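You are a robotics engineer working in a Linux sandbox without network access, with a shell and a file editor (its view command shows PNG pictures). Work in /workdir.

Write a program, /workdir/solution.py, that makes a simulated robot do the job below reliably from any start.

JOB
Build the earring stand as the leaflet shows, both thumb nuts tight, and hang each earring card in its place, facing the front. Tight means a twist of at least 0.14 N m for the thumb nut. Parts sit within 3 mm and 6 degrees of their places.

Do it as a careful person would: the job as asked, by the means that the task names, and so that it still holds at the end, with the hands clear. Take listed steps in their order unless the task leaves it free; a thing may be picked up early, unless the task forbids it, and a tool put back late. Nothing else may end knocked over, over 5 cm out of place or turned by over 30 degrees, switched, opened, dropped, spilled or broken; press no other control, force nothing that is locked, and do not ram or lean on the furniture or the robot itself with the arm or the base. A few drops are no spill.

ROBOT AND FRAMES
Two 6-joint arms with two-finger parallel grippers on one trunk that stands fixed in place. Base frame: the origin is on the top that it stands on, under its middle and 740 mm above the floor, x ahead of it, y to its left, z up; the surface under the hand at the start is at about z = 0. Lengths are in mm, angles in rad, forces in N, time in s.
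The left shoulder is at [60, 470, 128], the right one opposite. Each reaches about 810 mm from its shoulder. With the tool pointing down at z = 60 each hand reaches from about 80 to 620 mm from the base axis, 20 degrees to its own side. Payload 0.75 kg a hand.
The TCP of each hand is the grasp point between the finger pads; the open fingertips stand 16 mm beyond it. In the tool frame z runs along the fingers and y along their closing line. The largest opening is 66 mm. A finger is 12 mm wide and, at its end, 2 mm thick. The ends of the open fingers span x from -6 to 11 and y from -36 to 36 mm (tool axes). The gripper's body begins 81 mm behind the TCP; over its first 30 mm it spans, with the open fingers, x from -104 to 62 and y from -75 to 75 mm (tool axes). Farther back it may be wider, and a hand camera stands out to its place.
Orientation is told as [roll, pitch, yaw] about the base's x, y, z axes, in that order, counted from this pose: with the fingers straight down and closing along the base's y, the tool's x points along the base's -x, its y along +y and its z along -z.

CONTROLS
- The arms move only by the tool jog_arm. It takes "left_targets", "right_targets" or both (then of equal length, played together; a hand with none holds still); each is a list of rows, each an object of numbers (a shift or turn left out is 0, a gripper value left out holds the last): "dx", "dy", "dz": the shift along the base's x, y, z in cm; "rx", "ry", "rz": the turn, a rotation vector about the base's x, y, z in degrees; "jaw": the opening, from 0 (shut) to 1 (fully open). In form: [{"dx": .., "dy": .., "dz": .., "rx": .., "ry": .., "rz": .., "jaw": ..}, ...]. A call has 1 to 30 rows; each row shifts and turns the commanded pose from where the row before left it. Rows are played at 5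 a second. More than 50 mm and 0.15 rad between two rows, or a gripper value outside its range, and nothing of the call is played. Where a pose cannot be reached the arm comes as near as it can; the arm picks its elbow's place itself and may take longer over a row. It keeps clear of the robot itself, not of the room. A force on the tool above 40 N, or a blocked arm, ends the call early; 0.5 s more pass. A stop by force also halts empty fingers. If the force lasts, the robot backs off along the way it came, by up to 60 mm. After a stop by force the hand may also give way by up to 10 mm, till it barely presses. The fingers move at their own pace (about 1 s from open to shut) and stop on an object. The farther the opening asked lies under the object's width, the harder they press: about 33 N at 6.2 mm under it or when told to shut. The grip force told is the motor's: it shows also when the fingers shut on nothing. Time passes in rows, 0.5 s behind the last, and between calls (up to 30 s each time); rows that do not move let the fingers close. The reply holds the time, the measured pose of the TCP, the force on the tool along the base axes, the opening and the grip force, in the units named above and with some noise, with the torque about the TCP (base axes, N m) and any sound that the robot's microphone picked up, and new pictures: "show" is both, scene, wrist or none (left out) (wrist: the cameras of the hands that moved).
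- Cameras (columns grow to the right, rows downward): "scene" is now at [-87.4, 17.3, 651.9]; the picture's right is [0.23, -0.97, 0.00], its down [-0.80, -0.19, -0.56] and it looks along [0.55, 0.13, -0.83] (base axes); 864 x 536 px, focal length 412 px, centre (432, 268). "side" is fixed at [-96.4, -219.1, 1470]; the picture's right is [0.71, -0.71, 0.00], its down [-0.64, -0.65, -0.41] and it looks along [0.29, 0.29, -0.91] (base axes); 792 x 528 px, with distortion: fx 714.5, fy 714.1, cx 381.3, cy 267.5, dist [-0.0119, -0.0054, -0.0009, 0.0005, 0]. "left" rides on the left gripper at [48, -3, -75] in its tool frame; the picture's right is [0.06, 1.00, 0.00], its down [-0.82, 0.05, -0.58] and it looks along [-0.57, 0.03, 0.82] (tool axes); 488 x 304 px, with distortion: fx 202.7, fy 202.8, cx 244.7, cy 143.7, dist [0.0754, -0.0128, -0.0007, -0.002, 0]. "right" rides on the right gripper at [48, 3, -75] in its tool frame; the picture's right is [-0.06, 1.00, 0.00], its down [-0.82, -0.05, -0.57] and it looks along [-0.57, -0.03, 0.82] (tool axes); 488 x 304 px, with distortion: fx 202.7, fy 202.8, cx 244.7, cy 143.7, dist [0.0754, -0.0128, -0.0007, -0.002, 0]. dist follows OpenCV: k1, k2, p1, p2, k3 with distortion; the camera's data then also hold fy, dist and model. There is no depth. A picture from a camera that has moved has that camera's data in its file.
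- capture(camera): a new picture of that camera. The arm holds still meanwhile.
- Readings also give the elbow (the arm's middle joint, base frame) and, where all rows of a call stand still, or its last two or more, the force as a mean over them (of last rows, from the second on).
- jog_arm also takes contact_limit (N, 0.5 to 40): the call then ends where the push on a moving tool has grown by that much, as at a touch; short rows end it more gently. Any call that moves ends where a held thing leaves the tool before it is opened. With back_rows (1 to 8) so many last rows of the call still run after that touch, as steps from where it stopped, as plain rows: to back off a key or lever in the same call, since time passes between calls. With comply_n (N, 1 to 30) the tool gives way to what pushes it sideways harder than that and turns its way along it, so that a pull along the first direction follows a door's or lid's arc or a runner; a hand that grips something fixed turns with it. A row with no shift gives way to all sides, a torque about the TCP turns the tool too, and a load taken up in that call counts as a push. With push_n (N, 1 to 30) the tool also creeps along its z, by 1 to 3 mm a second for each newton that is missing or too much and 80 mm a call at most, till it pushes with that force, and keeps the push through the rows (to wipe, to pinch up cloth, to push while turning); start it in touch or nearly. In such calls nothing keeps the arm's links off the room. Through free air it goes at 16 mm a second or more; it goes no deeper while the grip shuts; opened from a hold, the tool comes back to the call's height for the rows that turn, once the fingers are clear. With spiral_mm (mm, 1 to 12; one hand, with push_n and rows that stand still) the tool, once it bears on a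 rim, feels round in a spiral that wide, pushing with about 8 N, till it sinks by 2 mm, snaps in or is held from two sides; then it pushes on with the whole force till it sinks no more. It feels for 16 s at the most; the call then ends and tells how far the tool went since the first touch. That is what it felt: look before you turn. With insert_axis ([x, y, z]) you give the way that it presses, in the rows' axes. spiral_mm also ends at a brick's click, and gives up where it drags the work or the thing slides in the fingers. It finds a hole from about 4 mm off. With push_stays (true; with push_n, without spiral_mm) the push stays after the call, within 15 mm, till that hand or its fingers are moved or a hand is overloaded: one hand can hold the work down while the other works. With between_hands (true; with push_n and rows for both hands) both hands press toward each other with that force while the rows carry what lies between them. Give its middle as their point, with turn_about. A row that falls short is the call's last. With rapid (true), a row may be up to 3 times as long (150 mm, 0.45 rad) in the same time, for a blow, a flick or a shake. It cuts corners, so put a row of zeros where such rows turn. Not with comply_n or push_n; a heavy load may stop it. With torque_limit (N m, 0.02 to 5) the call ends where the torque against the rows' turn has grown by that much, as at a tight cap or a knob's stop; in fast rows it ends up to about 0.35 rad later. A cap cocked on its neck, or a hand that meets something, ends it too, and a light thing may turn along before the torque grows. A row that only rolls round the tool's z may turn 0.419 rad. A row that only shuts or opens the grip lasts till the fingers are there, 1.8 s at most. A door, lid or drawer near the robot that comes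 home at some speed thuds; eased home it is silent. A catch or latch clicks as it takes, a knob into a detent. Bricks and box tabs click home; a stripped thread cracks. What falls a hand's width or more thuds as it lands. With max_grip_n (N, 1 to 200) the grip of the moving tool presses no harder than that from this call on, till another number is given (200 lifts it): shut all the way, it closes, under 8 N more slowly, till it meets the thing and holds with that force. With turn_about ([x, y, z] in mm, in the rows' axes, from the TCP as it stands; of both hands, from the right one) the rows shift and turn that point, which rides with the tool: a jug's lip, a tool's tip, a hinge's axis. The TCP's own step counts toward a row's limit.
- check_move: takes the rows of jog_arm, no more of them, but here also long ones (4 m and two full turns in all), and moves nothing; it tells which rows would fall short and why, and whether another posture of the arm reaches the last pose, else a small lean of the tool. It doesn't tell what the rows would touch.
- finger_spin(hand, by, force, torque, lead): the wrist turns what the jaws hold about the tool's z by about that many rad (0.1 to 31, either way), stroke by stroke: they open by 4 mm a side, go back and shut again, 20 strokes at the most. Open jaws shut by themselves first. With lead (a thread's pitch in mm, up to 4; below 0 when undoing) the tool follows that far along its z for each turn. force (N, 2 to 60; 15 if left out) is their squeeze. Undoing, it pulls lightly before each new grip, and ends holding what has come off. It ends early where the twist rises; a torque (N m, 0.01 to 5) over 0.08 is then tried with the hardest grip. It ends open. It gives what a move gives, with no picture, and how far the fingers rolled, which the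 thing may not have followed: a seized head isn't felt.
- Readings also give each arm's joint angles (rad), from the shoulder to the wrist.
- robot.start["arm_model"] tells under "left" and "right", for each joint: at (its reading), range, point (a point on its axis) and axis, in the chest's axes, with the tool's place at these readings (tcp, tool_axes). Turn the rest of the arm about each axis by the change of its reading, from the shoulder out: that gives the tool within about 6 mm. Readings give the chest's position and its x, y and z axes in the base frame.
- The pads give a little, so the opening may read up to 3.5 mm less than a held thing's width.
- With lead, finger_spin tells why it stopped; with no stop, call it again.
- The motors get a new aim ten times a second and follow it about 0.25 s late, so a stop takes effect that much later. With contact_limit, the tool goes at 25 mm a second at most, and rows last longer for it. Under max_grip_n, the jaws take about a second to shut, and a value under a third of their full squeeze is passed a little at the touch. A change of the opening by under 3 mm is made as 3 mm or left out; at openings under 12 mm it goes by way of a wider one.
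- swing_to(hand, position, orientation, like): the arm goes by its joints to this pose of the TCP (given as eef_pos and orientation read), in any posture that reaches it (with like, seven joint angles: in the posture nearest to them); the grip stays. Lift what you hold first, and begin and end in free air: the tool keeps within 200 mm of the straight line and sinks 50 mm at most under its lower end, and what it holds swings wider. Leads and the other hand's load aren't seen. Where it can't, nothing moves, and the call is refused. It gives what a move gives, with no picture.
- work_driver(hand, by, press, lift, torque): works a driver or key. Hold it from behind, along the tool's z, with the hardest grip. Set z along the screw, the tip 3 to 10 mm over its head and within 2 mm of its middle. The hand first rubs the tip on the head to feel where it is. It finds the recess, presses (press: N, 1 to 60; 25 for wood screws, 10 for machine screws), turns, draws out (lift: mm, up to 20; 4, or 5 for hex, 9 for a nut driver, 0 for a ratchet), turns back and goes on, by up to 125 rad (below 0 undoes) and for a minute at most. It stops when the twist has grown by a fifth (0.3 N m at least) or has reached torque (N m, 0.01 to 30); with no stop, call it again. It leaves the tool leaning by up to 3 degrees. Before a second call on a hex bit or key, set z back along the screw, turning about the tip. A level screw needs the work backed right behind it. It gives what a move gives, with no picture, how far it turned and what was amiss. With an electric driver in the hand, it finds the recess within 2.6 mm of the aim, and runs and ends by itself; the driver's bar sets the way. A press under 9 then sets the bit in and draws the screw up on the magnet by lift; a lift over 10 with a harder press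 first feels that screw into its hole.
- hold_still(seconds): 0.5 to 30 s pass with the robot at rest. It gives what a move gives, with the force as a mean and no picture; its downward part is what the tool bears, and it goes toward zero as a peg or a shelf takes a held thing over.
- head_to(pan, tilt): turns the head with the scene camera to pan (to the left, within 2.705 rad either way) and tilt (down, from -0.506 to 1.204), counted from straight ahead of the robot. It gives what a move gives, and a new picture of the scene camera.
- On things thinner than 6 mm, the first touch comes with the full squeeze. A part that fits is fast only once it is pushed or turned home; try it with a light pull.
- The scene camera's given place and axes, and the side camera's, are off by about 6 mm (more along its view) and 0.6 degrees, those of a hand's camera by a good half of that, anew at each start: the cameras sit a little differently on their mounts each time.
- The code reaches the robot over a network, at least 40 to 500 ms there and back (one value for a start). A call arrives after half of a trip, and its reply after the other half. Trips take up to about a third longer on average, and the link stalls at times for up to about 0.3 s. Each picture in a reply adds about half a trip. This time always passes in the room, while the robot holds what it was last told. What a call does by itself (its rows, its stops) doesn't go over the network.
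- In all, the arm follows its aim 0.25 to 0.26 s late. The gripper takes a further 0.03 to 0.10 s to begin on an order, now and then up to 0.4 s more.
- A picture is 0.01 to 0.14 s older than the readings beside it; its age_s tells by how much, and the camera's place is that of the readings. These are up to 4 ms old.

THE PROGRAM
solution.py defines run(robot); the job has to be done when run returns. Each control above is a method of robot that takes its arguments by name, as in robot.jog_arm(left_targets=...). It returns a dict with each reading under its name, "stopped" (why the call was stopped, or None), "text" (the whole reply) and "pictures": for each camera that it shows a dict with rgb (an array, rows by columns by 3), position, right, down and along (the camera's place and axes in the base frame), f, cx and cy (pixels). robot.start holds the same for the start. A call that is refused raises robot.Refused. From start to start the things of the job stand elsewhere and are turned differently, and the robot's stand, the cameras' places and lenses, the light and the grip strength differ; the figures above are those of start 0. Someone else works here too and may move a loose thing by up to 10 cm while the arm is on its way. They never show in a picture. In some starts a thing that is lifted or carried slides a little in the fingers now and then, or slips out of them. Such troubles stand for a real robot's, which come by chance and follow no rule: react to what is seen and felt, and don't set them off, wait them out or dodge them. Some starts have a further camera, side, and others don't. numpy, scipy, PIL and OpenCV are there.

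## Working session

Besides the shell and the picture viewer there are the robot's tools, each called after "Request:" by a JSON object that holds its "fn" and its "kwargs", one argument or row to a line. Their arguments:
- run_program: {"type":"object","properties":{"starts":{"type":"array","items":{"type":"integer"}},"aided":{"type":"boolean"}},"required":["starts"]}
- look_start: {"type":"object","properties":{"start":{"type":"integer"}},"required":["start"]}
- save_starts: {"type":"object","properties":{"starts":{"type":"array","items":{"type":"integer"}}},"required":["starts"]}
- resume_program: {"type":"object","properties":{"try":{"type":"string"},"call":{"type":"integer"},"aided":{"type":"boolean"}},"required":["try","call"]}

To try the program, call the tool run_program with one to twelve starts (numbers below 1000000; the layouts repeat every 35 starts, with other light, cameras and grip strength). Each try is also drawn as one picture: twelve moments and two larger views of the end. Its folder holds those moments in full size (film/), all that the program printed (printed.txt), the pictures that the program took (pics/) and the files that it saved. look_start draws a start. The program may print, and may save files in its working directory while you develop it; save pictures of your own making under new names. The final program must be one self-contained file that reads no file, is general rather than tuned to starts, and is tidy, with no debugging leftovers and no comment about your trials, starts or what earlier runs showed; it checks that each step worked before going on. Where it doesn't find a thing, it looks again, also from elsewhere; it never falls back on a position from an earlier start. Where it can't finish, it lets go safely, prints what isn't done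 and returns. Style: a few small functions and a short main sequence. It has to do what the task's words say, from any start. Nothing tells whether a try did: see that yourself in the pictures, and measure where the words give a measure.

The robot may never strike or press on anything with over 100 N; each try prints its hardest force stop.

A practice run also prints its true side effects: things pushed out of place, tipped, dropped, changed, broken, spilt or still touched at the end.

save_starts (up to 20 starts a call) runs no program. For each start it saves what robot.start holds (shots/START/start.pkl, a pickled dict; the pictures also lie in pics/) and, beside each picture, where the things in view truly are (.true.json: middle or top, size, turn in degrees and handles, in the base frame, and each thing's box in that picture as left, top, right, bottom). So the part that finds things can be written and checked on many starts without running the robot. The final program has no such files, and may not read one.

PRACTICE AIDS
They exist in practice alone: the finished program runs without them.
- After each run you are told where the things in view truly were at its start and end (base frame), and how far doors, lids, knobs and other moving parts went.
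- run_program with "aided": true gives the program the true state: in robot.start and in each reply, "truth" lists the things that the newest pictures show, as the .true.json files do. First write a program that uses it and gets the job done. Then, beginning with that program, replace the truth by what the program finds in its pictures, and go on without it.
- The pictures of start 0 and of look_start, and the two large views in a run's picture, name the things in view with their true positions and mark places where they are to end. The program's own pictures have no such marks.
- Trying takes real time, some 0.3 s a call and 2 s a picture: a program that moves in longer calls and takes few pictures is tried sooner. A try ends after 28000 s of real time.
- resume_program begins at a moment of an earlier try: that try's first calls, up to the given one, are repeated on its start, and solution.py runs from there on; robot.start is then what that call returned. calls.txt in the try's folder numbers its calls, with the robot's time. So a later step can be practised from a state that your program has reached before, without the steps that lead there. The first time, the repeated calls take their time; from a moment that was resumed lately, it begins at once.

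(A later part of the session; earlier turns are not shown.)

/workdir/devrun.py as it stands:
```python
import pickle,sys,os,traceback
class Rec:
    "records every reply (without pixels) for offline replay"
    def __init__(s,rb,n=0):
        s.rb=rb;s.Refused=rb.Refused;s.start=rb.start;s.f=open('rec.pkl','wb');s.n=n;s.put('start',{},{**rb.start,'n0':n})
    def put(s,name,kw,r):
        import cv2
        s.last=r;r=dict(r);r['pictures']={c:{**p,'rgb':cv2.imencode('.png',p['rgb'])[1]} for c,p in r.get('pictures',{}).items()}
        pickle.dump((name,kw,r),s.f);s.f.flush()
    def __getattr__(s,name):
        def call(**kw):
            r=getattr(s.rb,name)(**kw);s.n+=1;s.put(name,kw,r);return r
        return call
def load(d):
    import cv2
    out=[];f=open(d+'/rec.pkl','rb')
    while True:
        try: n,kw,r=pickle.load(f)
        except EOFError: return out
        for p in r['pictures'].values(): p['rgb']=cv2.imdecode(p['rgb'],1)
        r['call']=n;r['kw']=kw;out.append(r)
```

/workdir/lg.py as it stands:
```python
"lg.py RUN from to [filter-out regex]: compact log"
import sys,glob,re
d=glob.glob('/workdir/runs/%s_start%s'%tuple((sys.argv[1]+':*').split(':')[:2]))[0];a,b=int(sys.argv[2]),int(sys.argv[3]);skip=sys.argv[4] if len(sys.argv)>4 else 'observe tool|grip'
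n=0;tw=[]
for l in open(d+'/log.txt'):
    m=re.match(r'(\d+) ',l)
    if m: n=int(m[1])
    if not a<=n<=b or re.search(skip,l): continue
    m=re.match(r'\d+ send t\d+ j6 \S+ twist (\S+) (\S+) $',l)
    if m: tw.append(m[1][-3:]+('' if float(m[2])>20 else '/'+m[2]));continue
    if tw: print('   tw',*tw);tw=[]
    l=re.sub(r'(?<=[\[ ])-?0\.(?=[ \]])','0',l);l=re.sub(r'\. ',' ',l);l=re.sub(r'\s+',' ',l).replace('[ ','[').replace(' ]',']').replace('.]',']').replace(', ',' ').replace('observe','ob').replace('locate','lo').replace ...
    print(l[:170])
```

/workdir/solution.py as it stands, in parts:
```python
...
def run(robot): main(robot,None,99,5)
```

```bash
cd /workdir && export OMP_NUM_THREADS=1 OPENBLAS_NUM_THREADS=1 && cat > tr.py <<'X'
"tr.py RUN:START k [before after]: log round the k-th trouble"
import sys,subprocess,re
d='/workdir/runs/%s_start%s/log.txt'%tuple(sys.argv[1].split(':'));n=[int(l.split()[0]) for l in open(d) if 'Trouble:' in l][int(sys.argv[2])]
b,a=(list(map(int,sys.argv[3:5]))+[8,0][len(sys.argv[3:5]):])
print('==',sys.argv[1]);sys.stdout.flush();subprocess.run(['python3','/workdir/lg.py',sys.argv[1],str(n-b),str(n+a),'observe tool'])
X
python3 tr.py 039:43 0 30; python3 tr.py 039:44 2 28|head -22;  python3 tr.py 039:36 0 7
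```

```text
== 039:43
449 ob stand 0.54 [-0.2 0.8 -1.2] [-0.1 0.2 0] 
449 lo cream stand True 0.83/49 [1.6 -1.6 0 8.6 0 -0.1] 
449 STEP 11 fit_card 
450 t850 r15 [220 -64 89] err [-0.4 -0.4 2.4] [0 -0.2 0.1] F [-1.3 3.7 -0.8] w 25.9 
451 ob tray 0.67 [-0.5 -2.1 0.4] [-0.1 -0.2 0.3] 
451 lo black tray True 0.58/74 [-0.1 0.4 -0.1 0.2 0 0] 
452 t852 r3 [223 -64 69] err [0.8 0.3 -3.7] [0.4 0 -0.1] F [2.1 -5.3 -0.7] w 25.9 
453 t853 r1 [222 -64 70] err [0.1 0.2 -3] [0.4 0.1 0.1] F [1.4 -4.0 0.4] w 25.9 
454 t854 r1 [221 -63 71] err [-0.8 1 -1.6] [0.3 0.2 0] F [1.0 -4.5 -0.3] w 25.9 
455 t855 r2 [221 -62 61] err [-0.8 2.1 -1.7] [0.3 0.2 -0.1] F [0.4 -1.3 0.3] w 25.9 
456 t856 r1 [222 -65 66] err [0 -0.1 2.4] [-0.2 0 -0.1] F [-1.0 4.8 -0.9] w 25.9 
457 t857 r1 [221 -63 61] err [-0.5 1.8 -2] [0.5 0.2 -0.1] F [-0.1 3.7 0.9] w 25.9 
458 grip (0 200) 7.4 33.2 
459 t860 r5 [221 -63 76] err [0 0.2 -1.8] [0.3 0 -0.1] F [-0.7 0.6 -1.0] w 7.4 
460 t866 r19 [403 233 170] err [-0.9 1.1 -2.9] [0.1 0.2 0.3] F [0.9 0.9 1.5] w 6.8 
461 ob stand 0.55 [-0.1 -0.9 -0.7] [0 0 0] 
461 lo black tool True 0.70/43 [-0.3 0 2.4 -0.3 -0.6 0] 
462 t867 r1 [403 236 164] err [-2 -0.6 -0.9] [0.1 0.1 0.3] F [0.5 -0.3 4.4] w 6.8 
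463 t868 r1 [405 237 164] err [-0.6 -0.2 -0.7] [0.2 0 -0.3] F [-3.0 1.4 1.1] w 6.8 
464 t870 r7 [405 237 163] err [-1 -3 12.6] [-0.4 -0.7 -0.3] F [-4.2 1.5 17.2] w 6.8 
465 t872 r4 [407 232 171] err [2.7 0.3 -0.7] [-0.2 0.1 0] F [-1.9 1.1 -0.8] w 6.8 
466 ob stand 0.57 [0 0.4 0.2] [0 0.1 -0.1] 
466 lo black tool True 0.73/41 [0.4 -0.2 -1.7 0.7 -0.3 -0.4] 
467 t874 r1 [407 237 165] err [2 0.6 -0.6] [0 0.1 0.2] F [2.5 -1.9 0.3] w 6.8 
468 t875 r1 [407 237 166] err [1.9 0.6 -0.3] [0 0.1 0.2] F [3.3 -2.7 0.2] w 6.8 
469 t876 r1 [405 237 165] err [0.2 0.3 -0.7] [0.1 0 0.1] F [3.3 -2.0 0.4] w 6.8 
470 t878 r6 [407 240 156] err [1.1 -0.3 3.7] [-0.1 0 -0.3] F [-0.3 -0.3 4.7] w 6.8 
471 t879 r4 [403 231 174] err [-0.7 -0.2 1.3] [0.2 0 0] F [-2.2 2.0 -0.4] w 6.8 
472 ob stand 0.57 [0.2 -0.1 0] [0 0 0] 
472 lo black tool True 0.65/40 [-0.4 0.1 2.1 -0.5 1.7 0] 
473 t881 r2 [404 237 165] err [-1 0.3 0.7] [0.2 0.2 -0.1] F [2.5 -2.1 0.2] w 6.8 
474 t883 r7 [406 240 155] err [0.4 -0.2 5.3] [-0.3 -0.3 -0.3] F [-1.1 -0.5 11.4] w 6.8 
475 t885 r4 [404 231 171] err [0.4 -0.3 0.4] [-0.1 0.1 -0.3] F [-1.7 2.2 -1.3] w 6.8 
476 ob stand 0.57 [0 -0.2 0.2] [0 0.1 0] 
476 lo black tool True 0.72/41 [-1 -0.3 -2.6 -0.6 0.9 0.2] 
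477 t886 r1 [406 236 166] err [0.4 -0.8 -0.6] [-0.3 0.2 0.3] F [1.9 -2.5 0.9] w 6.8 
478 t888 r7 [407 239 156] err [0.8 -0.4 3.3] [-0.2 -0.2 -0.3] F [-0.9 -0.7 5.8] w 6.8 
479 t890 r4 [404 232 173] err [-0.8 0.8 -0.7] [0.2 -0.1 -0.3] F [-3.1 1.7 -0.6] w 6.8 
479 Trouble: the black card does not go onto its rail 
== 039:44
478 grip (13,) 12.6 0.1 
479 t1036 r5 [415 179 169] err [-0.1 0.2 -2.5] [0.1 0.1 0] F [-2.0 2.9 -2.0] w 12.6 
480 ob stand 0.72 [0.1 0.2 0.3] [0 -0.1 0] 
480 lo cream stand True 0.49/51 [0.6 -1.3 -0.5 3.8 0 -0.1] 
480 STEP 11 fit_card 
481 t1041 r15 [190 -86 93] err [-1.3 -0.3 1] [-0.2 0.2 0] F [-1.3 4.2 -1.2] w 25.6 
482 ob tray 0.45 [-0.7 -1 -1.5] [0 -0.2 -0.1] 
482 lo black tray True 0.30/55 [-0.7 0.4 -0.1 0.1 0 0] 
483 t1043 r2 [192 -85 77] err [-0.5 0.5 -3.3] [0.7 0.2 -0.2] F [0.7 -2.6 -0.3] w 25.6 
484 t1044 r1 [192 -85 78] err [-0.6 0.5 -3.1] [0.7 0.2 -0.2] F [1.3 -4.0 -0.9] w 25.6 
485 t1046 r1 [192 -86 77] err [-0.3 0.2 -4] [0.1 0 0] F [1.4 -5.2 -0.4] w 25.6 
486 t1047 r1 [192 -85 70] err [-0.4 0.4 -1] [0 0.2 0.1] F [0.1 -1.2 0.6] w 25.6 
487 grip (0 200) 7.4 24.2 
488 t1050 r5 [192 -85 89] err [0.6 0 1.6] [0 0.2 0.1] F [-0.1 0.8 -1.5] w 7.4 
489 t1055 r18 [413 139 176] err [0.6 1.6 -0.6] [0.1 0.2 0.1] F [3.1 -2.5 0.2] w 7.3 
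490 ob stand 0.68 [-0.1 0.4 0.5] [0.4 0.1 0.2] 
490 lo black tool True 0.43/82 [-2.3 0.5 1 -0.2 -20.7 -0.3] 
491 t1058 r6 [418 132 163] err [0 -0.7 -0.7] [-0.1 0 0.1] F [-3.0 3.2 -1.6] w 7.3 
492 t1061 r6 [421 133 155] err [-0.4 -0.2 5.4] [-0.4 -0.1 0.3] F [0.5 -3.6 5.5] w 7.3 
493 t1062 r4 [412 132 165] err [-1.2 -0.4 -5.2] [0.5 0.3 0.2] F [3.3 -2.8 0.7] w 7.3 
494 ob stand 0.69 [-0.1 1.1 0.2] [0 0.1 -0.2] 
== 039:36
437 t966 r1 [135 -54 63] err [0.4 0.8 0.1] [0.1 -0.1 -0.1] F [-0.1 4.1 0.1] w 25.9 
438 grip (0 200) 7.2 33.0 
439 t970 r6 [134 -55 80] err [-1.5 -0.4 -1.9] [0 0.1 -0.2] F [0.2 0.1 -2.2] w 7.0 
440 t974 r18 [466 189 201] err [2.2 2.4 27.3] [-1.9 -2.6 0.2] F [-2.1 0.4 16.1] w 7.0 
441 ob stand 0.78 [0.3 0.6 -1.1] [0.1 0.2 -0.1] 
441 lo cream tool True 0.71/39 [0.3 0 0 -0.1 0.1 -0.1] 
442 t978 r5 [469 188 200] err [1.8 1.2 32.2] [-1.9 -3.6 0.1] F [-4.3 3.5 23.5] w 7.0 
443 t980 r5 [470 188 185] err [3.5 1.5 17] [-1.5 -2.4 0.1] F [0.9 0.0 15.5] w 7.0 
444 t981 r3 [469 188 185] err [2.3 1.6 17.1] [-1.2 -2 0.1] F [1.2 0.9 18.7] w 7.0 
444 Trouble: the hand is blocked 
```

```bash
cd /workdir && export OMP_NUM_THREADS=1 OPENBLAS_NUM_THREADS=1 && python3 lg.py 039:44 494 512 | grep -E " lo |Trouble"; python3 ov.py 039:44 482 490 494 498 c=2 s=3 crop=130,60,360,304 g=1.8
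```

```text
494 lo black tool True 0.66/33 [0.1 0.3 -0.2 0.1 0 0] 
498 lo black tool True 0.68/32 [0.7 0.2 -1.7 0.1 0.9 -0.1] 
503 lo black tool True 0.67/33 [0.2 0.1 -1.1 0 -2.1 -0.1] 
506 Trouble: the black card does not go onto its rail 
```

View /workdir/v/a.png

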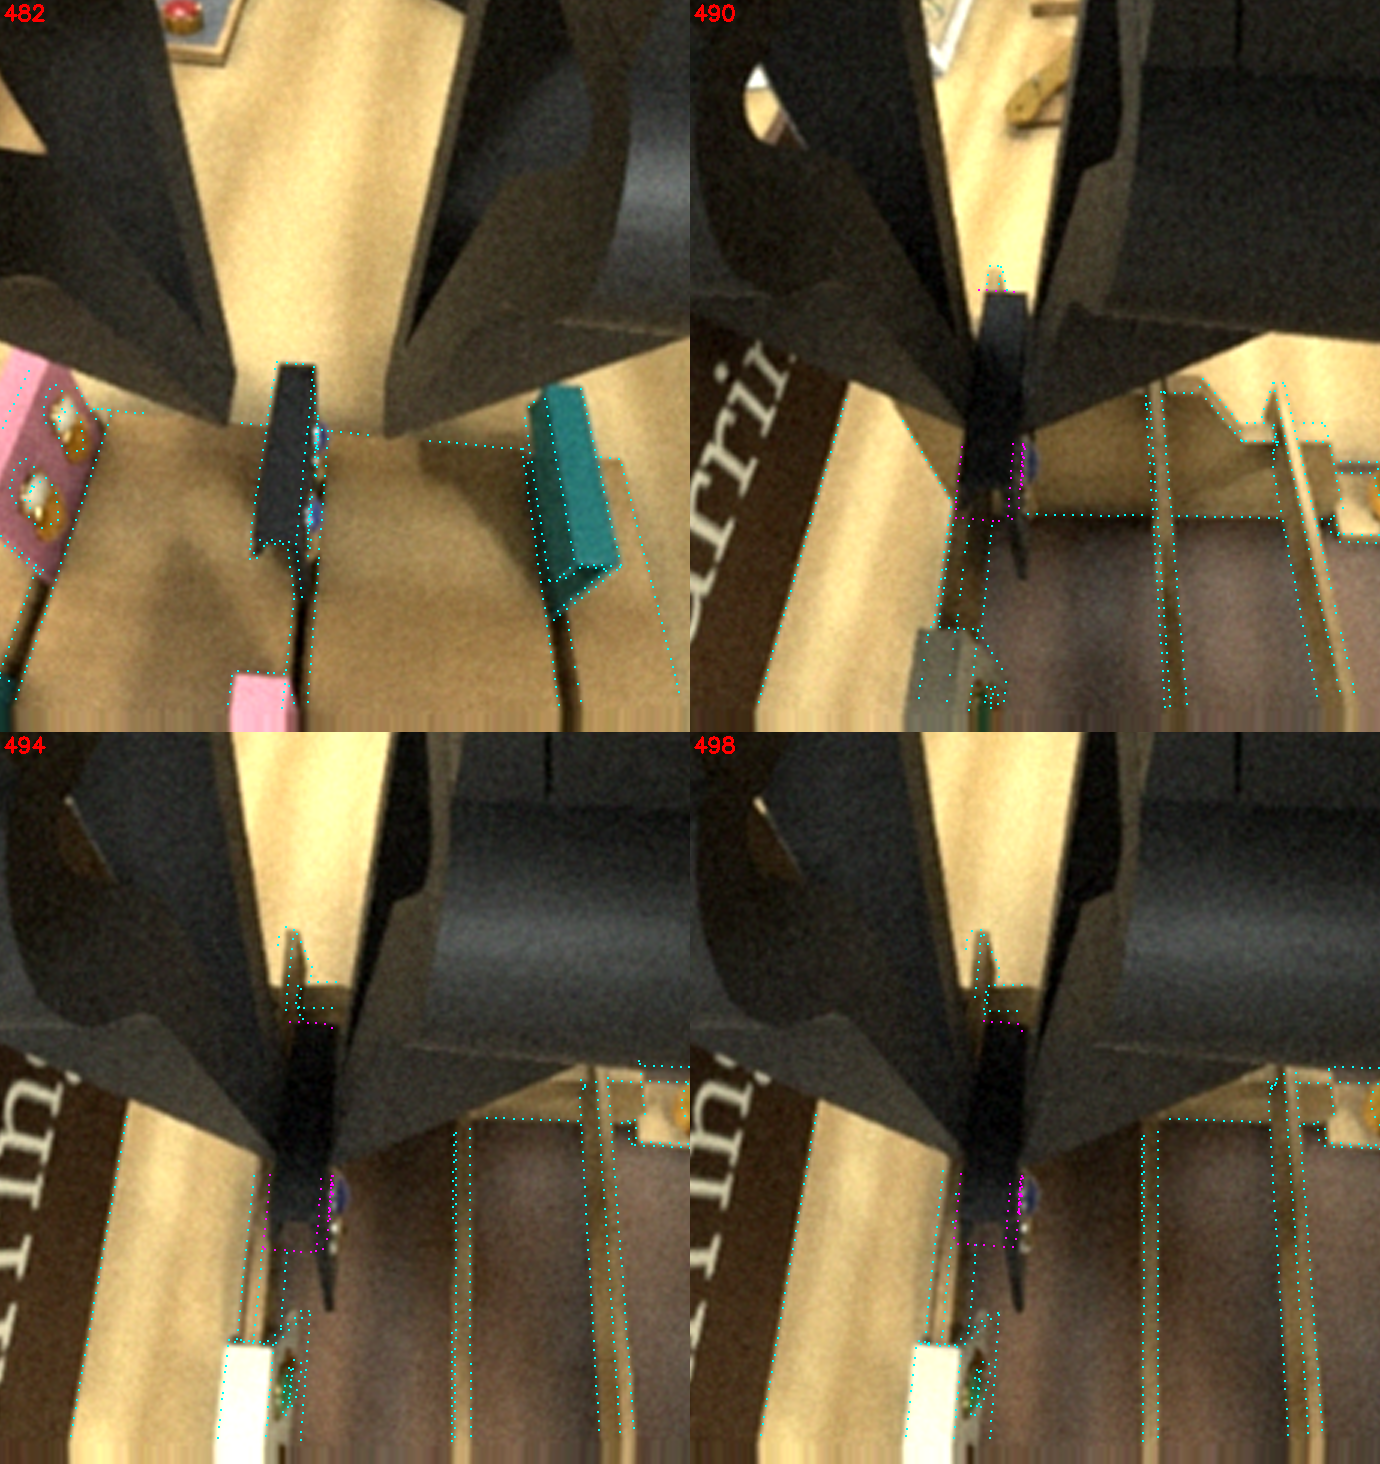

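```bash
cd /workdir && export OMP_NUM_THREADS=1 OPENBLAS_NUM_THREADS=1 && python3 tr.py 039:38 5 8;python3 tr.py 039:38 6 8 | tail -7; python3 tr.py 039:42 5 8; python3 tr.py 039:44 0 8; python3 tr.py 039:45 1 8;  python3 tr.py 039:42 0 12; python3 tr.py 039:42 1 2; python3 tr.py 039:38 9 3
```

```text
== 039:38
795 grip (13,) 13.0 0.1 
796 t1767 r5 [367 252 121] err [0.4 0.1 0.2] [0.2 0.2 0.1] F [-0.4 0.4 -1.7] w 13.0 
797 ob stand 0.76 [-0.3 0 0.1] [0 0 0.1] 
797 lo pink stand True 0.63/55 [-0.1 -0.3 -0.1 -1.2 0.1 0.1] 
797 STEP 21 fit_card 
798 t1771 r9 [335 59 88] err [0.2 -0.3 0.4] [0.1 -0.1 -0.2] F [0.3 1.0 0.7] w 25.9 
799 ob tray 0.61 [0.4 -1.4 -1.1] [0.1 -0.1 -0.1] 
799 lo black tray True 0.32/54 [-0.4 0.2 0.1 -0.4 -0.1 0.1] 
800 t1773 r2 [335 60 74] err [-0.3 -0.6 -1.9] [0.2 0.4 0.1] F [1.7 -2.6 0.2] w 25.9 
801 t1775 r2 [336 60 67] err [0.3 -0.6 0.9] [-0.2 0 0.1] F [0.6 -0.3 0.4] w 25.9 
802 grip (0 200) 0.0 26.0 
803 grip (25.9,) 25.9 0.1 
803 Trouble: the black is not between the fingers 
846 ob stray 0.69 [-1.3 3 1.2] [1 0.1 -1.3] 
847 t1914 r3 [388 50 34] err [-1.3 -0.4 0.6] [-0.1 0.2 -0.4] F [-2.6 4.0 -0.3] w 61.9 
848 t1915 r1 [389 51 33] err [-0.1 0.5 -0.6] [0.2 -0.2 0] F [-2.3 3.3 -0.1] w 61.9 
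849 t1917 r6 [388 54 21] err [0.5 -2.4 4.8] [-0.6 -0.6 0.1] F [3.0 -5.1 4.9] w 61.9 
850 grip (0 8) 0.0 26.0 
851 grip (61.9,) 62.3 0.0 
851 Trouble: the black is not between the fingers 
== 039:42
766 grip (13,) 13.0 0.1 
767 t1623 r5 [354 240 120] err [0.3 0.8 -0.3] [-0.1 -0.1 0] F [0.0 -0.4 -1.0] w 13.0 
768 ob stand 0.61 [-0.3 0 0.2] [0 0.1 0] 
768 lo pink stand True 0.63/68 [0.3 0 0.1 0.7 0 0] 
768 STEP 21 fit_card 
769 t1626 r10 [237 16 89] err [0 -0.1 2.1] [0.2 -0.3 0.1] F [-0.7 2.2 0.7] w 26.0 
770 ob tray 0.62 [-0.2 -1.8 -1.4] [-0.6 -0.1 0] 
770 lo black tray True 0.40/83 [0.4 -0.3 0 0.2 0 0.1] 
771 t1628 r2 [238 15 76] err [-0.2 0.7 -1.1] [-0.1 0.1 0] F [1.0 -2.5 0.5] w 26.0 
772 t1629 r2 [238 15 69] err [0.1 0.4 1.1] [-0.1 0.1 0.1] F [0.5 0.6 0.0] w 26.0 
773 grip (0 200) 0.0 20.0 
774 grip (26.0,) 26.0 0.0 
774 Trouble: the black is not between the fingers 
== 039:44
395 t823 r7 [132 -27 81] err [0.9 -0.1 -3] [0.2 -0.3 0.1] F [0.1 0.0 -1.1] w 28.0 
396 t825 r5 [175 12 142] err [1 -0.7 -1.6] [0.2 -0.3 -0.2] F [0.8 -3.4 0.8] w 65.9 
397 ob tray 0.48 [-5.9 -2.4 -0.4] [-0.7 0.1 -1] 
397 STEP 9 fit_card 
398 t828 r5 [133 21 91] err [0.6 -0.8 0.1] [0 0 -0.1] F [-0.4 -0.4 0.5] w 26.0 
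399 ob tray 0.49 [0.8 -2.5 0.9] [-0.5 -0.4 0.8] 
399 lo black tray True 0.49/63 [7.4 -1 0.1 1.6 0 0] 
400 t830 r2 [133 15 78] err [0.6 -0.6 0.1] [-0.3 -0.1 -0.3] F [-0.6 3.4 0.4] w 26.0 
401 t832 r2 [133 15 67] err [0.5 -0.3 -0.3] [-0.1 -0.1 0] F [-0.5 -0.6 0.7] w 26.0 
402 grip (0 200) 8.5 24.2 
403 grip (26.0,) 25.6 0.1 
403 Trouble: the black is not between the fingers 
== 039:45
520 ob stand 0.69 [-0.6 -0.1 0.3] [0 0 -0.4] 
520 lo sign stand True 0.87/168 [0 0.9 -0.2 0.9 0 -0.1] 
520 STEP 15 fit_card 
521 t1045 r17 [118 -108 98] err [1.7 -0.1 10.3] [-0.9 0 0] F [0.2 -1.4 0.4] w 26.0 
522 ob tray 0.45 [-1 -3.8 -0.5] [-0.1 0.1 0] 
522 lo teal tray True 0.71/53 [0.8 -3.2 0.2 4 0 -0.1] 
523 t1047 r3 [117 -111 79] err [0.7 -0.7 1.3] [-0.4 0.2 0.2] F [0.4 -1.2 0.6] w 26.0 
524 t1048 r2 [117 -108 64] err [0.8 2.1 -3.3] [0.5 0.1 0] F [0.2 1.2 -0.9] w 26.0 
525 t1049 r1 [116 -111 70] err [0.1 -1.3 2.6] [-0.3 -0.1 0] F [0.4 5.2 -0.2] w 26.0 
526 t1050 r1 [115 -110 63] err [-0.9 -0.1 -4.4] [0.2 0 0] F [0.8 -5.7 0.1] w 26.0 
527 grip (0 200) 8.5 27.3 
528 grip (26.0,) 25.4 0.1 
528 Trouble: the teal is not between the fingers 
== 039:42
392 t754 r5 [459 194 223] err [0.3 -0.3 0.9] [-0.1 -0.1 -0.3] F [-0.5 0.2 -0.1] w 13.9 
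393 t758 r18 [414 193 247] err [-1.2 1 0.3] [-0.1 0.1 0] F [1.7 -1.5 1.2] w 65.7 
394 ob stand 0.80 [0.5 0.9 1.2] [-0.1 0 -0.3] 
394 lo sign stand True 0.85/149 [0.2 -0.1 0.1 -0.5 0.1 -0.1] 
394 STEP 8 fetch_tray 
395 t763 r16 [369 -37 95] err [-0.2 0.8 7.6] [-0.5 -0.1 0.2] F [1.2 -2.4 1.2] w 27.7 
396 ob tray 0.55 [0.7 0.9 0.5] [-0.8 0.1 0] 
397 t765 r3 [368 -36 82] err [-0.5 1.4 2] [-0.2 -0.2 -0.1] F [-3.2 3.9 -0.4] w 27.7 
398 t767 r5 [368 -38 36] err [-0.8 0.1 -1.3] [0.1 -0.1 -0.2] F [-0.1 1.9 0.3] w 27.7 
399 t770 r13 [108 -40 35] err [12.9 -0.1 -3.4] [0.6 -0.3 1.1] F [2.7 -2.7 -0.1] w 28.1 
400 t773 r7 [125 -40 77] err [3.4 0 -3.5] [0.5 -0.2 -0.1] F [-0.5 -1.0 -1.1] w 27.7 
401 t774 r5 [166 2 145] err [0 -0.8 -0.6] [0.1 0.1 -0.1] F [0.3 -2.7 0.4] w 65.7 
402 ob tray 0.43 [-4.3 -5.2 -0.3] [0.8 0.1 -1.1] 
402 STEP 9 fit_card 
403 t777 r5 [126 14 87] err [0.8 0.3 -0.4] [0.1 -0.1 0.2] F [0.5 -0.4 -0.4] w 25.6 
404 ob tray 0.38 [0 0 0] [0 0 0] 
404 Trouble: the tray is not where it was 
== 039:42
491 ob stand 0.58 [0.1 -0.3 -0.5] [0 0.1 0] 
491 lo black stand True 0.70/69 [-1.5 -0.3 -0.8 2.9 -0.1 -0.3] 
491 STEP 10 fit_card 
492 t1035 r16 [120 -42 91] err [-0.3 -0.3 2.1] [-0.2 -0.2 0.1] F [-0.4 3.2 -0.6] w 26.0 
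493 ob tray 0.38 [0 0 0] [0 0 0] 
493 Trouble: the tray is not where it was 
== 039:38
1034 t2464 r6 [364 212 121] err [-0.5 0.6 0.1] [0.2 0 -0.2] F [0.4 -0.4 -1.6] w 13.0 
1035 ob stand 0.80 [0.1 0.2 0.1] [0 0.1 0.1] 
1035 lo black stand True 0.79/49 [0.2 0 -0.1 1.8 0 0] 
1035 STEP 22 fit_card 
1036 t2471 r25 [334 -53 90] err [-0.3 -0.5 2.8] [-0.2 -0.2 0.1] F [-2.6 4.5 -0.8] w 25.9 
1037 ob tray 0.47 [1.1 -0.4 -0.1] [-0.2 -0.1 0] 
1037 lo pink tray False 0.18/77 [0 0 0 0 0 0] 
1037 Trouble: the pink card is not where it was 
```

```bash
cd /workdir && wc -l src/*.py && cat src/a_geom.py src/b_parts.py
```

```text
  125 src/a_geom.py
  102 src/b_parts.py
  185 src/c_view.py
   71 src/c_wsearch.py
  191 src/d_arm.py
   78 src/e_world.py
  231 src/f_cell.py
  103 src/g_survey.py
   45 src/h_sides.py
  121 src/i_nuts.py
   94 src/j_bars.py
   75 src/k_tray.py
   77 src/l_cards.py
  210 src/m_search.py
  185 src/n_vise.py
  146 src/p_main.py
 2039 total
from contextlib import suppress
from functools import cached_property, lru_cache
from itertools import product

import cv2
import numpy as np
from numpy.linalg import inv, norm
from scipy.spatial import KDTree
from scipy.spatial.transform import Rotation


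# ---------------------------------------------------------------- poses (4x4, mm)

def pose(at=(0, 0, 0), rpy=(0, 0, 0)):
    m = np.eye(4)
    m[:3, :3] = Rotation.from_euler("xyz", rpy, degrees=True).as_matrix()
    m[:3, 3] = at
    return m


def from_vec(v):
    m = np.eye(4)
    m[:3, :3] = Rotation.from_rotvec(v[3:]).as_matrix()
    m[:3, 3] = v[:3]
    return m


def to_vec(m):
    return np.r_[m[:3, 3], Rotation.from_matrix(m[:3, :3]).as_rotvec()]


def place(m, points):
    return np.asarray(points, float) @ m[:3, :3].T + m[:3, 3]


def adjoint(m):
    """Carries a small motion (shift, turn) from the frame m into its parent frame."""
    r = m[:3, :3]
    return np.block([[r, np.cross(m[:3, 3], r.T).T], [np.zeros((3, 3)), r]])


def spread(mm, deg):
    """Covariance of a small motion with these standard deviations."""
    return np.diag(np.r_[np.broadcast_to(mm, 3), np.radians(np.broadcast_to(deg, 3))] ** 2)


def moved(cov, m):
    return adjoint(m) @ cov @ adjoint(m).T


def unit(v):
    return v / np.maximum(norm(v, axis=-1, keepdims=True), 1e-9)


# ---------------------------------------------------------------- shapes

class Shape:
    """Flat faces (corners, normal, colour) and edges (two ends, the normals of both sides)."""

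    def __init__(self, faces=(), edges=()):
        self.faces, self.edges = list(faces), list(edges)

    def __add__(self, other):
        return Shape(self.faces + other.faces, self.edges + other.edges)

    def at(self, m):
        r = m[:3, :3]
        return Shape([(place(m, p), r @ n, c) for p, n, c in self.faces],
                     [np.r_[place(m, e[:2]), e[2:] @ r.T] for e in self.edges])

    @cached_property
    def points(self):
        """Points on the surface, about 4 mm apart."""
        lines = []
        for p, _, _ in self.faces:
            lines += list(np.linspace(p[:2], p[:1:-1], int(norm(p[2] - p[1]) / 4) + 2) if len(p) == 4
                          else zip(p, np.roll(p, -1, 0)))
        points = np.concatenate([np.linspace(a, b, int(norm(b - a) / 4) + 2) for a, b in lines])
        return points[np.unique(np.round(points / 1.5), axis=0, return_index=True)[1]]

    @cached_property
    def middle(self):
        return (self.points.min(0) + self.points.max(0)) / 2


def loft(lower, upper, colour):
    """The solid between two flat outlines with matching corners."""
    a, b = np.array(lower, float), np.array(upper, float)
    up = unit(np.cross(a, np.roll(a, -1, 0)).sum(0))
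    if up @ (b - a).sum(0) < 0:
        a, b, up = a[::-1], b[::-1], -up
    a2, b2 = np.roll(a, -1, 0), np.roll(b, -1, 0)
    out = unit(np.cross(b2 - a, b - a2))
    faces, edges = [(a, -up, colour), (b, up, colour)], []
    for i, n in enumerate(out):
        faces.append((np.array([a[i], a2[i], b2[i], b[i]]), n, colour))
        edges += [np.array([a[i], a2[i], n, -up]), np.array([b[i], b2[i], n, up]),
                  np.array([a[i], b[i], n, out[i - 1]])]
    return Shape(faces, edges)


def plate(outline, axis, lo, hi, colour):
    return loft(np.insert(np.array(outline, float), axis, lo, 1),
                np.insert(np.array(outline, float), axis, hi, 1), colour)


def rectangle(x0, x1, y0, y1):
    return [(x0, y0), (x1, y0), (x1, y1), (x0, y1)]


def circle(x, y, r, n=16):
    t = np.arange(n) * 2 * np.pi / n
    return np.c_[x + r * np.cos(t), y + r * np.sin(t)]


def box(x0, x1, y0, y1, z0, z1, colour):
    return plate(rectangle(x0, x1, y0, y1), 2, z0, z1, colour)


def patch(outline, z, colour):
    """A hole or mark in a level face."""
    p, up = np.insert(np.array(outline, float), 2, z + 0.05, 1), np.array([0, 0, 1.])
    return Shape([(p, up, colour)], [np.array([a, b, up, 0 * up]) for a, b in zip(p, np.roll(p, -1, 0))])


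# ---------------------------------------------------------------- the parts (mm)
# Stand frame: x to the right and y to the back as seen from the front, z up from the table.

NEAR = 12
TABLE, WALNUT, BIRCH, STEEL = (200, 170, 110), (102, 80, 60), (200, 165, 105), (150, 150, 150)
HOLE, RUBBER, MASK, BRASS = (30, 22, 18), (35, 35, 35), (4, 4, 4), (200, 160, 50)
SHADE, PAPER, MIRROR = (90, 68, 40), (235, 235, 235), (165, 128, 52)
CARD_COLOURS = {"black": ((58, 56, 52), (60, 75, 150), (125, 120, 110)),  # the card, its stones and its leaves
                "cream": ((235, 225, 180), (75, 115, 60), (135, 105, 40)),
                "teal": ((60, 140, 130), (210, 120, 60), (150, 85, 50)),
                "pink": ((230, 152, 150), (215, 200, 160), (145, 110, 40))}
TOP, SIDE_X, STUD_Y, STUD_TOP, FOOT = 16, 85, -72, 33, 8
NOTCHES = [(-24, 62), (14, 90), (52, 118), (78, 146)]  # (y, height) on a side: three rails, the sign


def notch(at, level, half, depth, chamfer):
    c = np.sign(depth) * chamfer
    return [(at - half - chamfer, level), (at - half, level + c), (at - half, level + depth),
            (at + half, level + depth), (at + half, level + c), (at + half + chamfer, level)]


def base_shape():
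    shape = box(-104, 104, -90, 90, 0, TOP, WALNUT)
    for x in (-SIDE_X, SIDE_X):
        shape += patch(rectangle(x - 3.45, x + 3.45, 23.5, 64.5), TOP, HOLE)
        shape += plate(circle(x, STUD_Y, 2.55), 2, TOP, STUD_TOP, STEEL)
    return shape


def side_shape():
    outline = [(-56, 0)]
    for y, z in NOTCHES:
        outline += [(y - 12 if z < 140 else 68, z), *notch(y, z, 1.87, -8, 0.8), (min(y + 12, 87), z)]
    outline += [(87, 0), (64, 0), (64, -10), (24, -10), (24, 0)]
    return (plate(outline, 0, -3, 3, BIRCH) + box(-11, 11, -83, -50, 0, FOOT, BIRCH)
            + patch(circle(0, STUD_Y, 3), FOOT, HOLE))


def bar_shape(height, colour):
    outline = [(-98, 0), *notch(-SIDE_X, 0, 3.5, 6, 2.3), *notch(SIDE_X, 0, 3.5, 6, 2.3), (98, 0)]
    return plate(outline + [(98, height), (-98, height)], 1, -1.5, 1.5, colour)


def rack_shape():
    shape = box(-56, 128, -108, 92, 0, 16, BIRCH)
    for y in (-66, 50):
        for x0, x1 in ((26, 34), (38, 60), (64, 86), (90, 112), (116, 124)):
            shape += box(x0, x1, y - 4, y + 4, 16, 29.5, BIRCH)
    for x in (-40, 0):
        shape += patch(rectangle(x - 3.45, x + 3.45, 21.5, 62.5), 16, HOLE) + box(x - 2, x + 2, -76, -72, 16, 23, STEEL)
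    return shape


def card_shape(colour):
    """The origin is under the middle of the hook, where the rail's top comes."""
    outline = [(-3.95, -48.4), (-2.35, -48.4), (-2.35, 0), (2.35, 0), (2.35, -6), (4.2, -10), (5.2, -9.5),
               (3.95, -6), (3.95, 1.6), (-3.95, 1.6)]
    paper, stone, leaf = CARD_COLOURS[colour]
    earrings = Shape()
    for x in (-8.3, 8.3):
        earrings += patch(circle(x, -9.8, 4.4, 8), 5.2, stone)
        earrings += patch([(x, -14.5), (x - 4.3, -18), (x - 4.3, -24), (x, -31), (x + 4.3, -24), (x + 4.3, -18)], 5, leaf)
    return plate(outline, 0, -18, 18, paper) + earrings.at(pose(rpy=(90, 0, 0)))


def tray_shape():
    shape = box(-78, 78, -80, 80, 0, 18, BIRCH)
    for y in (-56, 0, 56):
        shape += patch(rectangle(-78, 78, y - 2.4, y + 2.4), 18, SHADE)
    return shape


@lru_cache(64)
def fingers(width, colour=MASK):
    """Both fingers in the tool frame: all of them as a mask, or their tapered ends to be fitted."""
    rings = [(-0.9, 9.1, 0.07, 1.3, 15.3), (-17.4, 18.7, 4.7, 22.4, -32), (-26, 27, 7, 28, -56), (-22, 22, 5, 28, -80)]
    shape = Shape()
    for sign in (-1, 1):
        ends = [[(x, sign * (y + width / 2), r[4]) for x, y in rectangle(*r[:4])] for r in rings]
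        for lower, upper in zip(ends, ends[1:] if colour == MASK else ends[1:2]):
            shape += loft(lower, upper, colour)
    shape.edges = [e for e in shape.edges if e[:2, 2].max() > 0
                   and not any(p[0] > 15 and abs(p[1]) < width / 2 + 10 for p in e[:2])]
    return shape


def hand_points(width):
    return np.r_[fingers(width).points, PALM.points]


PALM = (box(-40, 40, -75, 75, -90, -81, MASK) + box(-104, -40, -38, 38, -90, -81, MASK)
        + box(30, 66, -24, 24, -70, -60, MASK))
BASE, SIDE, RACK = base_shape(), side_shape(), rack_shape()
TRAY, CARDS = tray_shape(), {colour: card_shape(colour) for colour in CARD_COLOURS}
NUT_FAR = plate(circle(0, 0, 10.5, 24), 2, 3.5, 12, BRASS) + patch(circle(0, 0, 2.75), 12, HOLE)
NUT = Shape(plate(circle(0, 0, 11, 24), 2, 4, 12.8, MIRROR).faces) + patch(circle(0, 0, 10.9, 24), 13, MIRROR)
WHOLE_NUT = (plate(circle(0, 0, 10.9, 24), 2, 4, 13, MIRROR) + plate(circle(0, 0, 5.5), 2, 0, 4, MIRROR)
             + patch(circle(0, 0, 2.6), 13, HOLE) + patch(circle(0, 0, 2.6), 0, HOLE).at(pose(rpy=(180, 0, 0))))
LEAFLET = box(-205, 205, 0, 1.5, 0, 310, PAPER).at(pose(rpy=(-33, 0, 0)))
RAIL, SIGN = bar_shape(20, BIRCH), bar_shape(46, WALNUT)
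```

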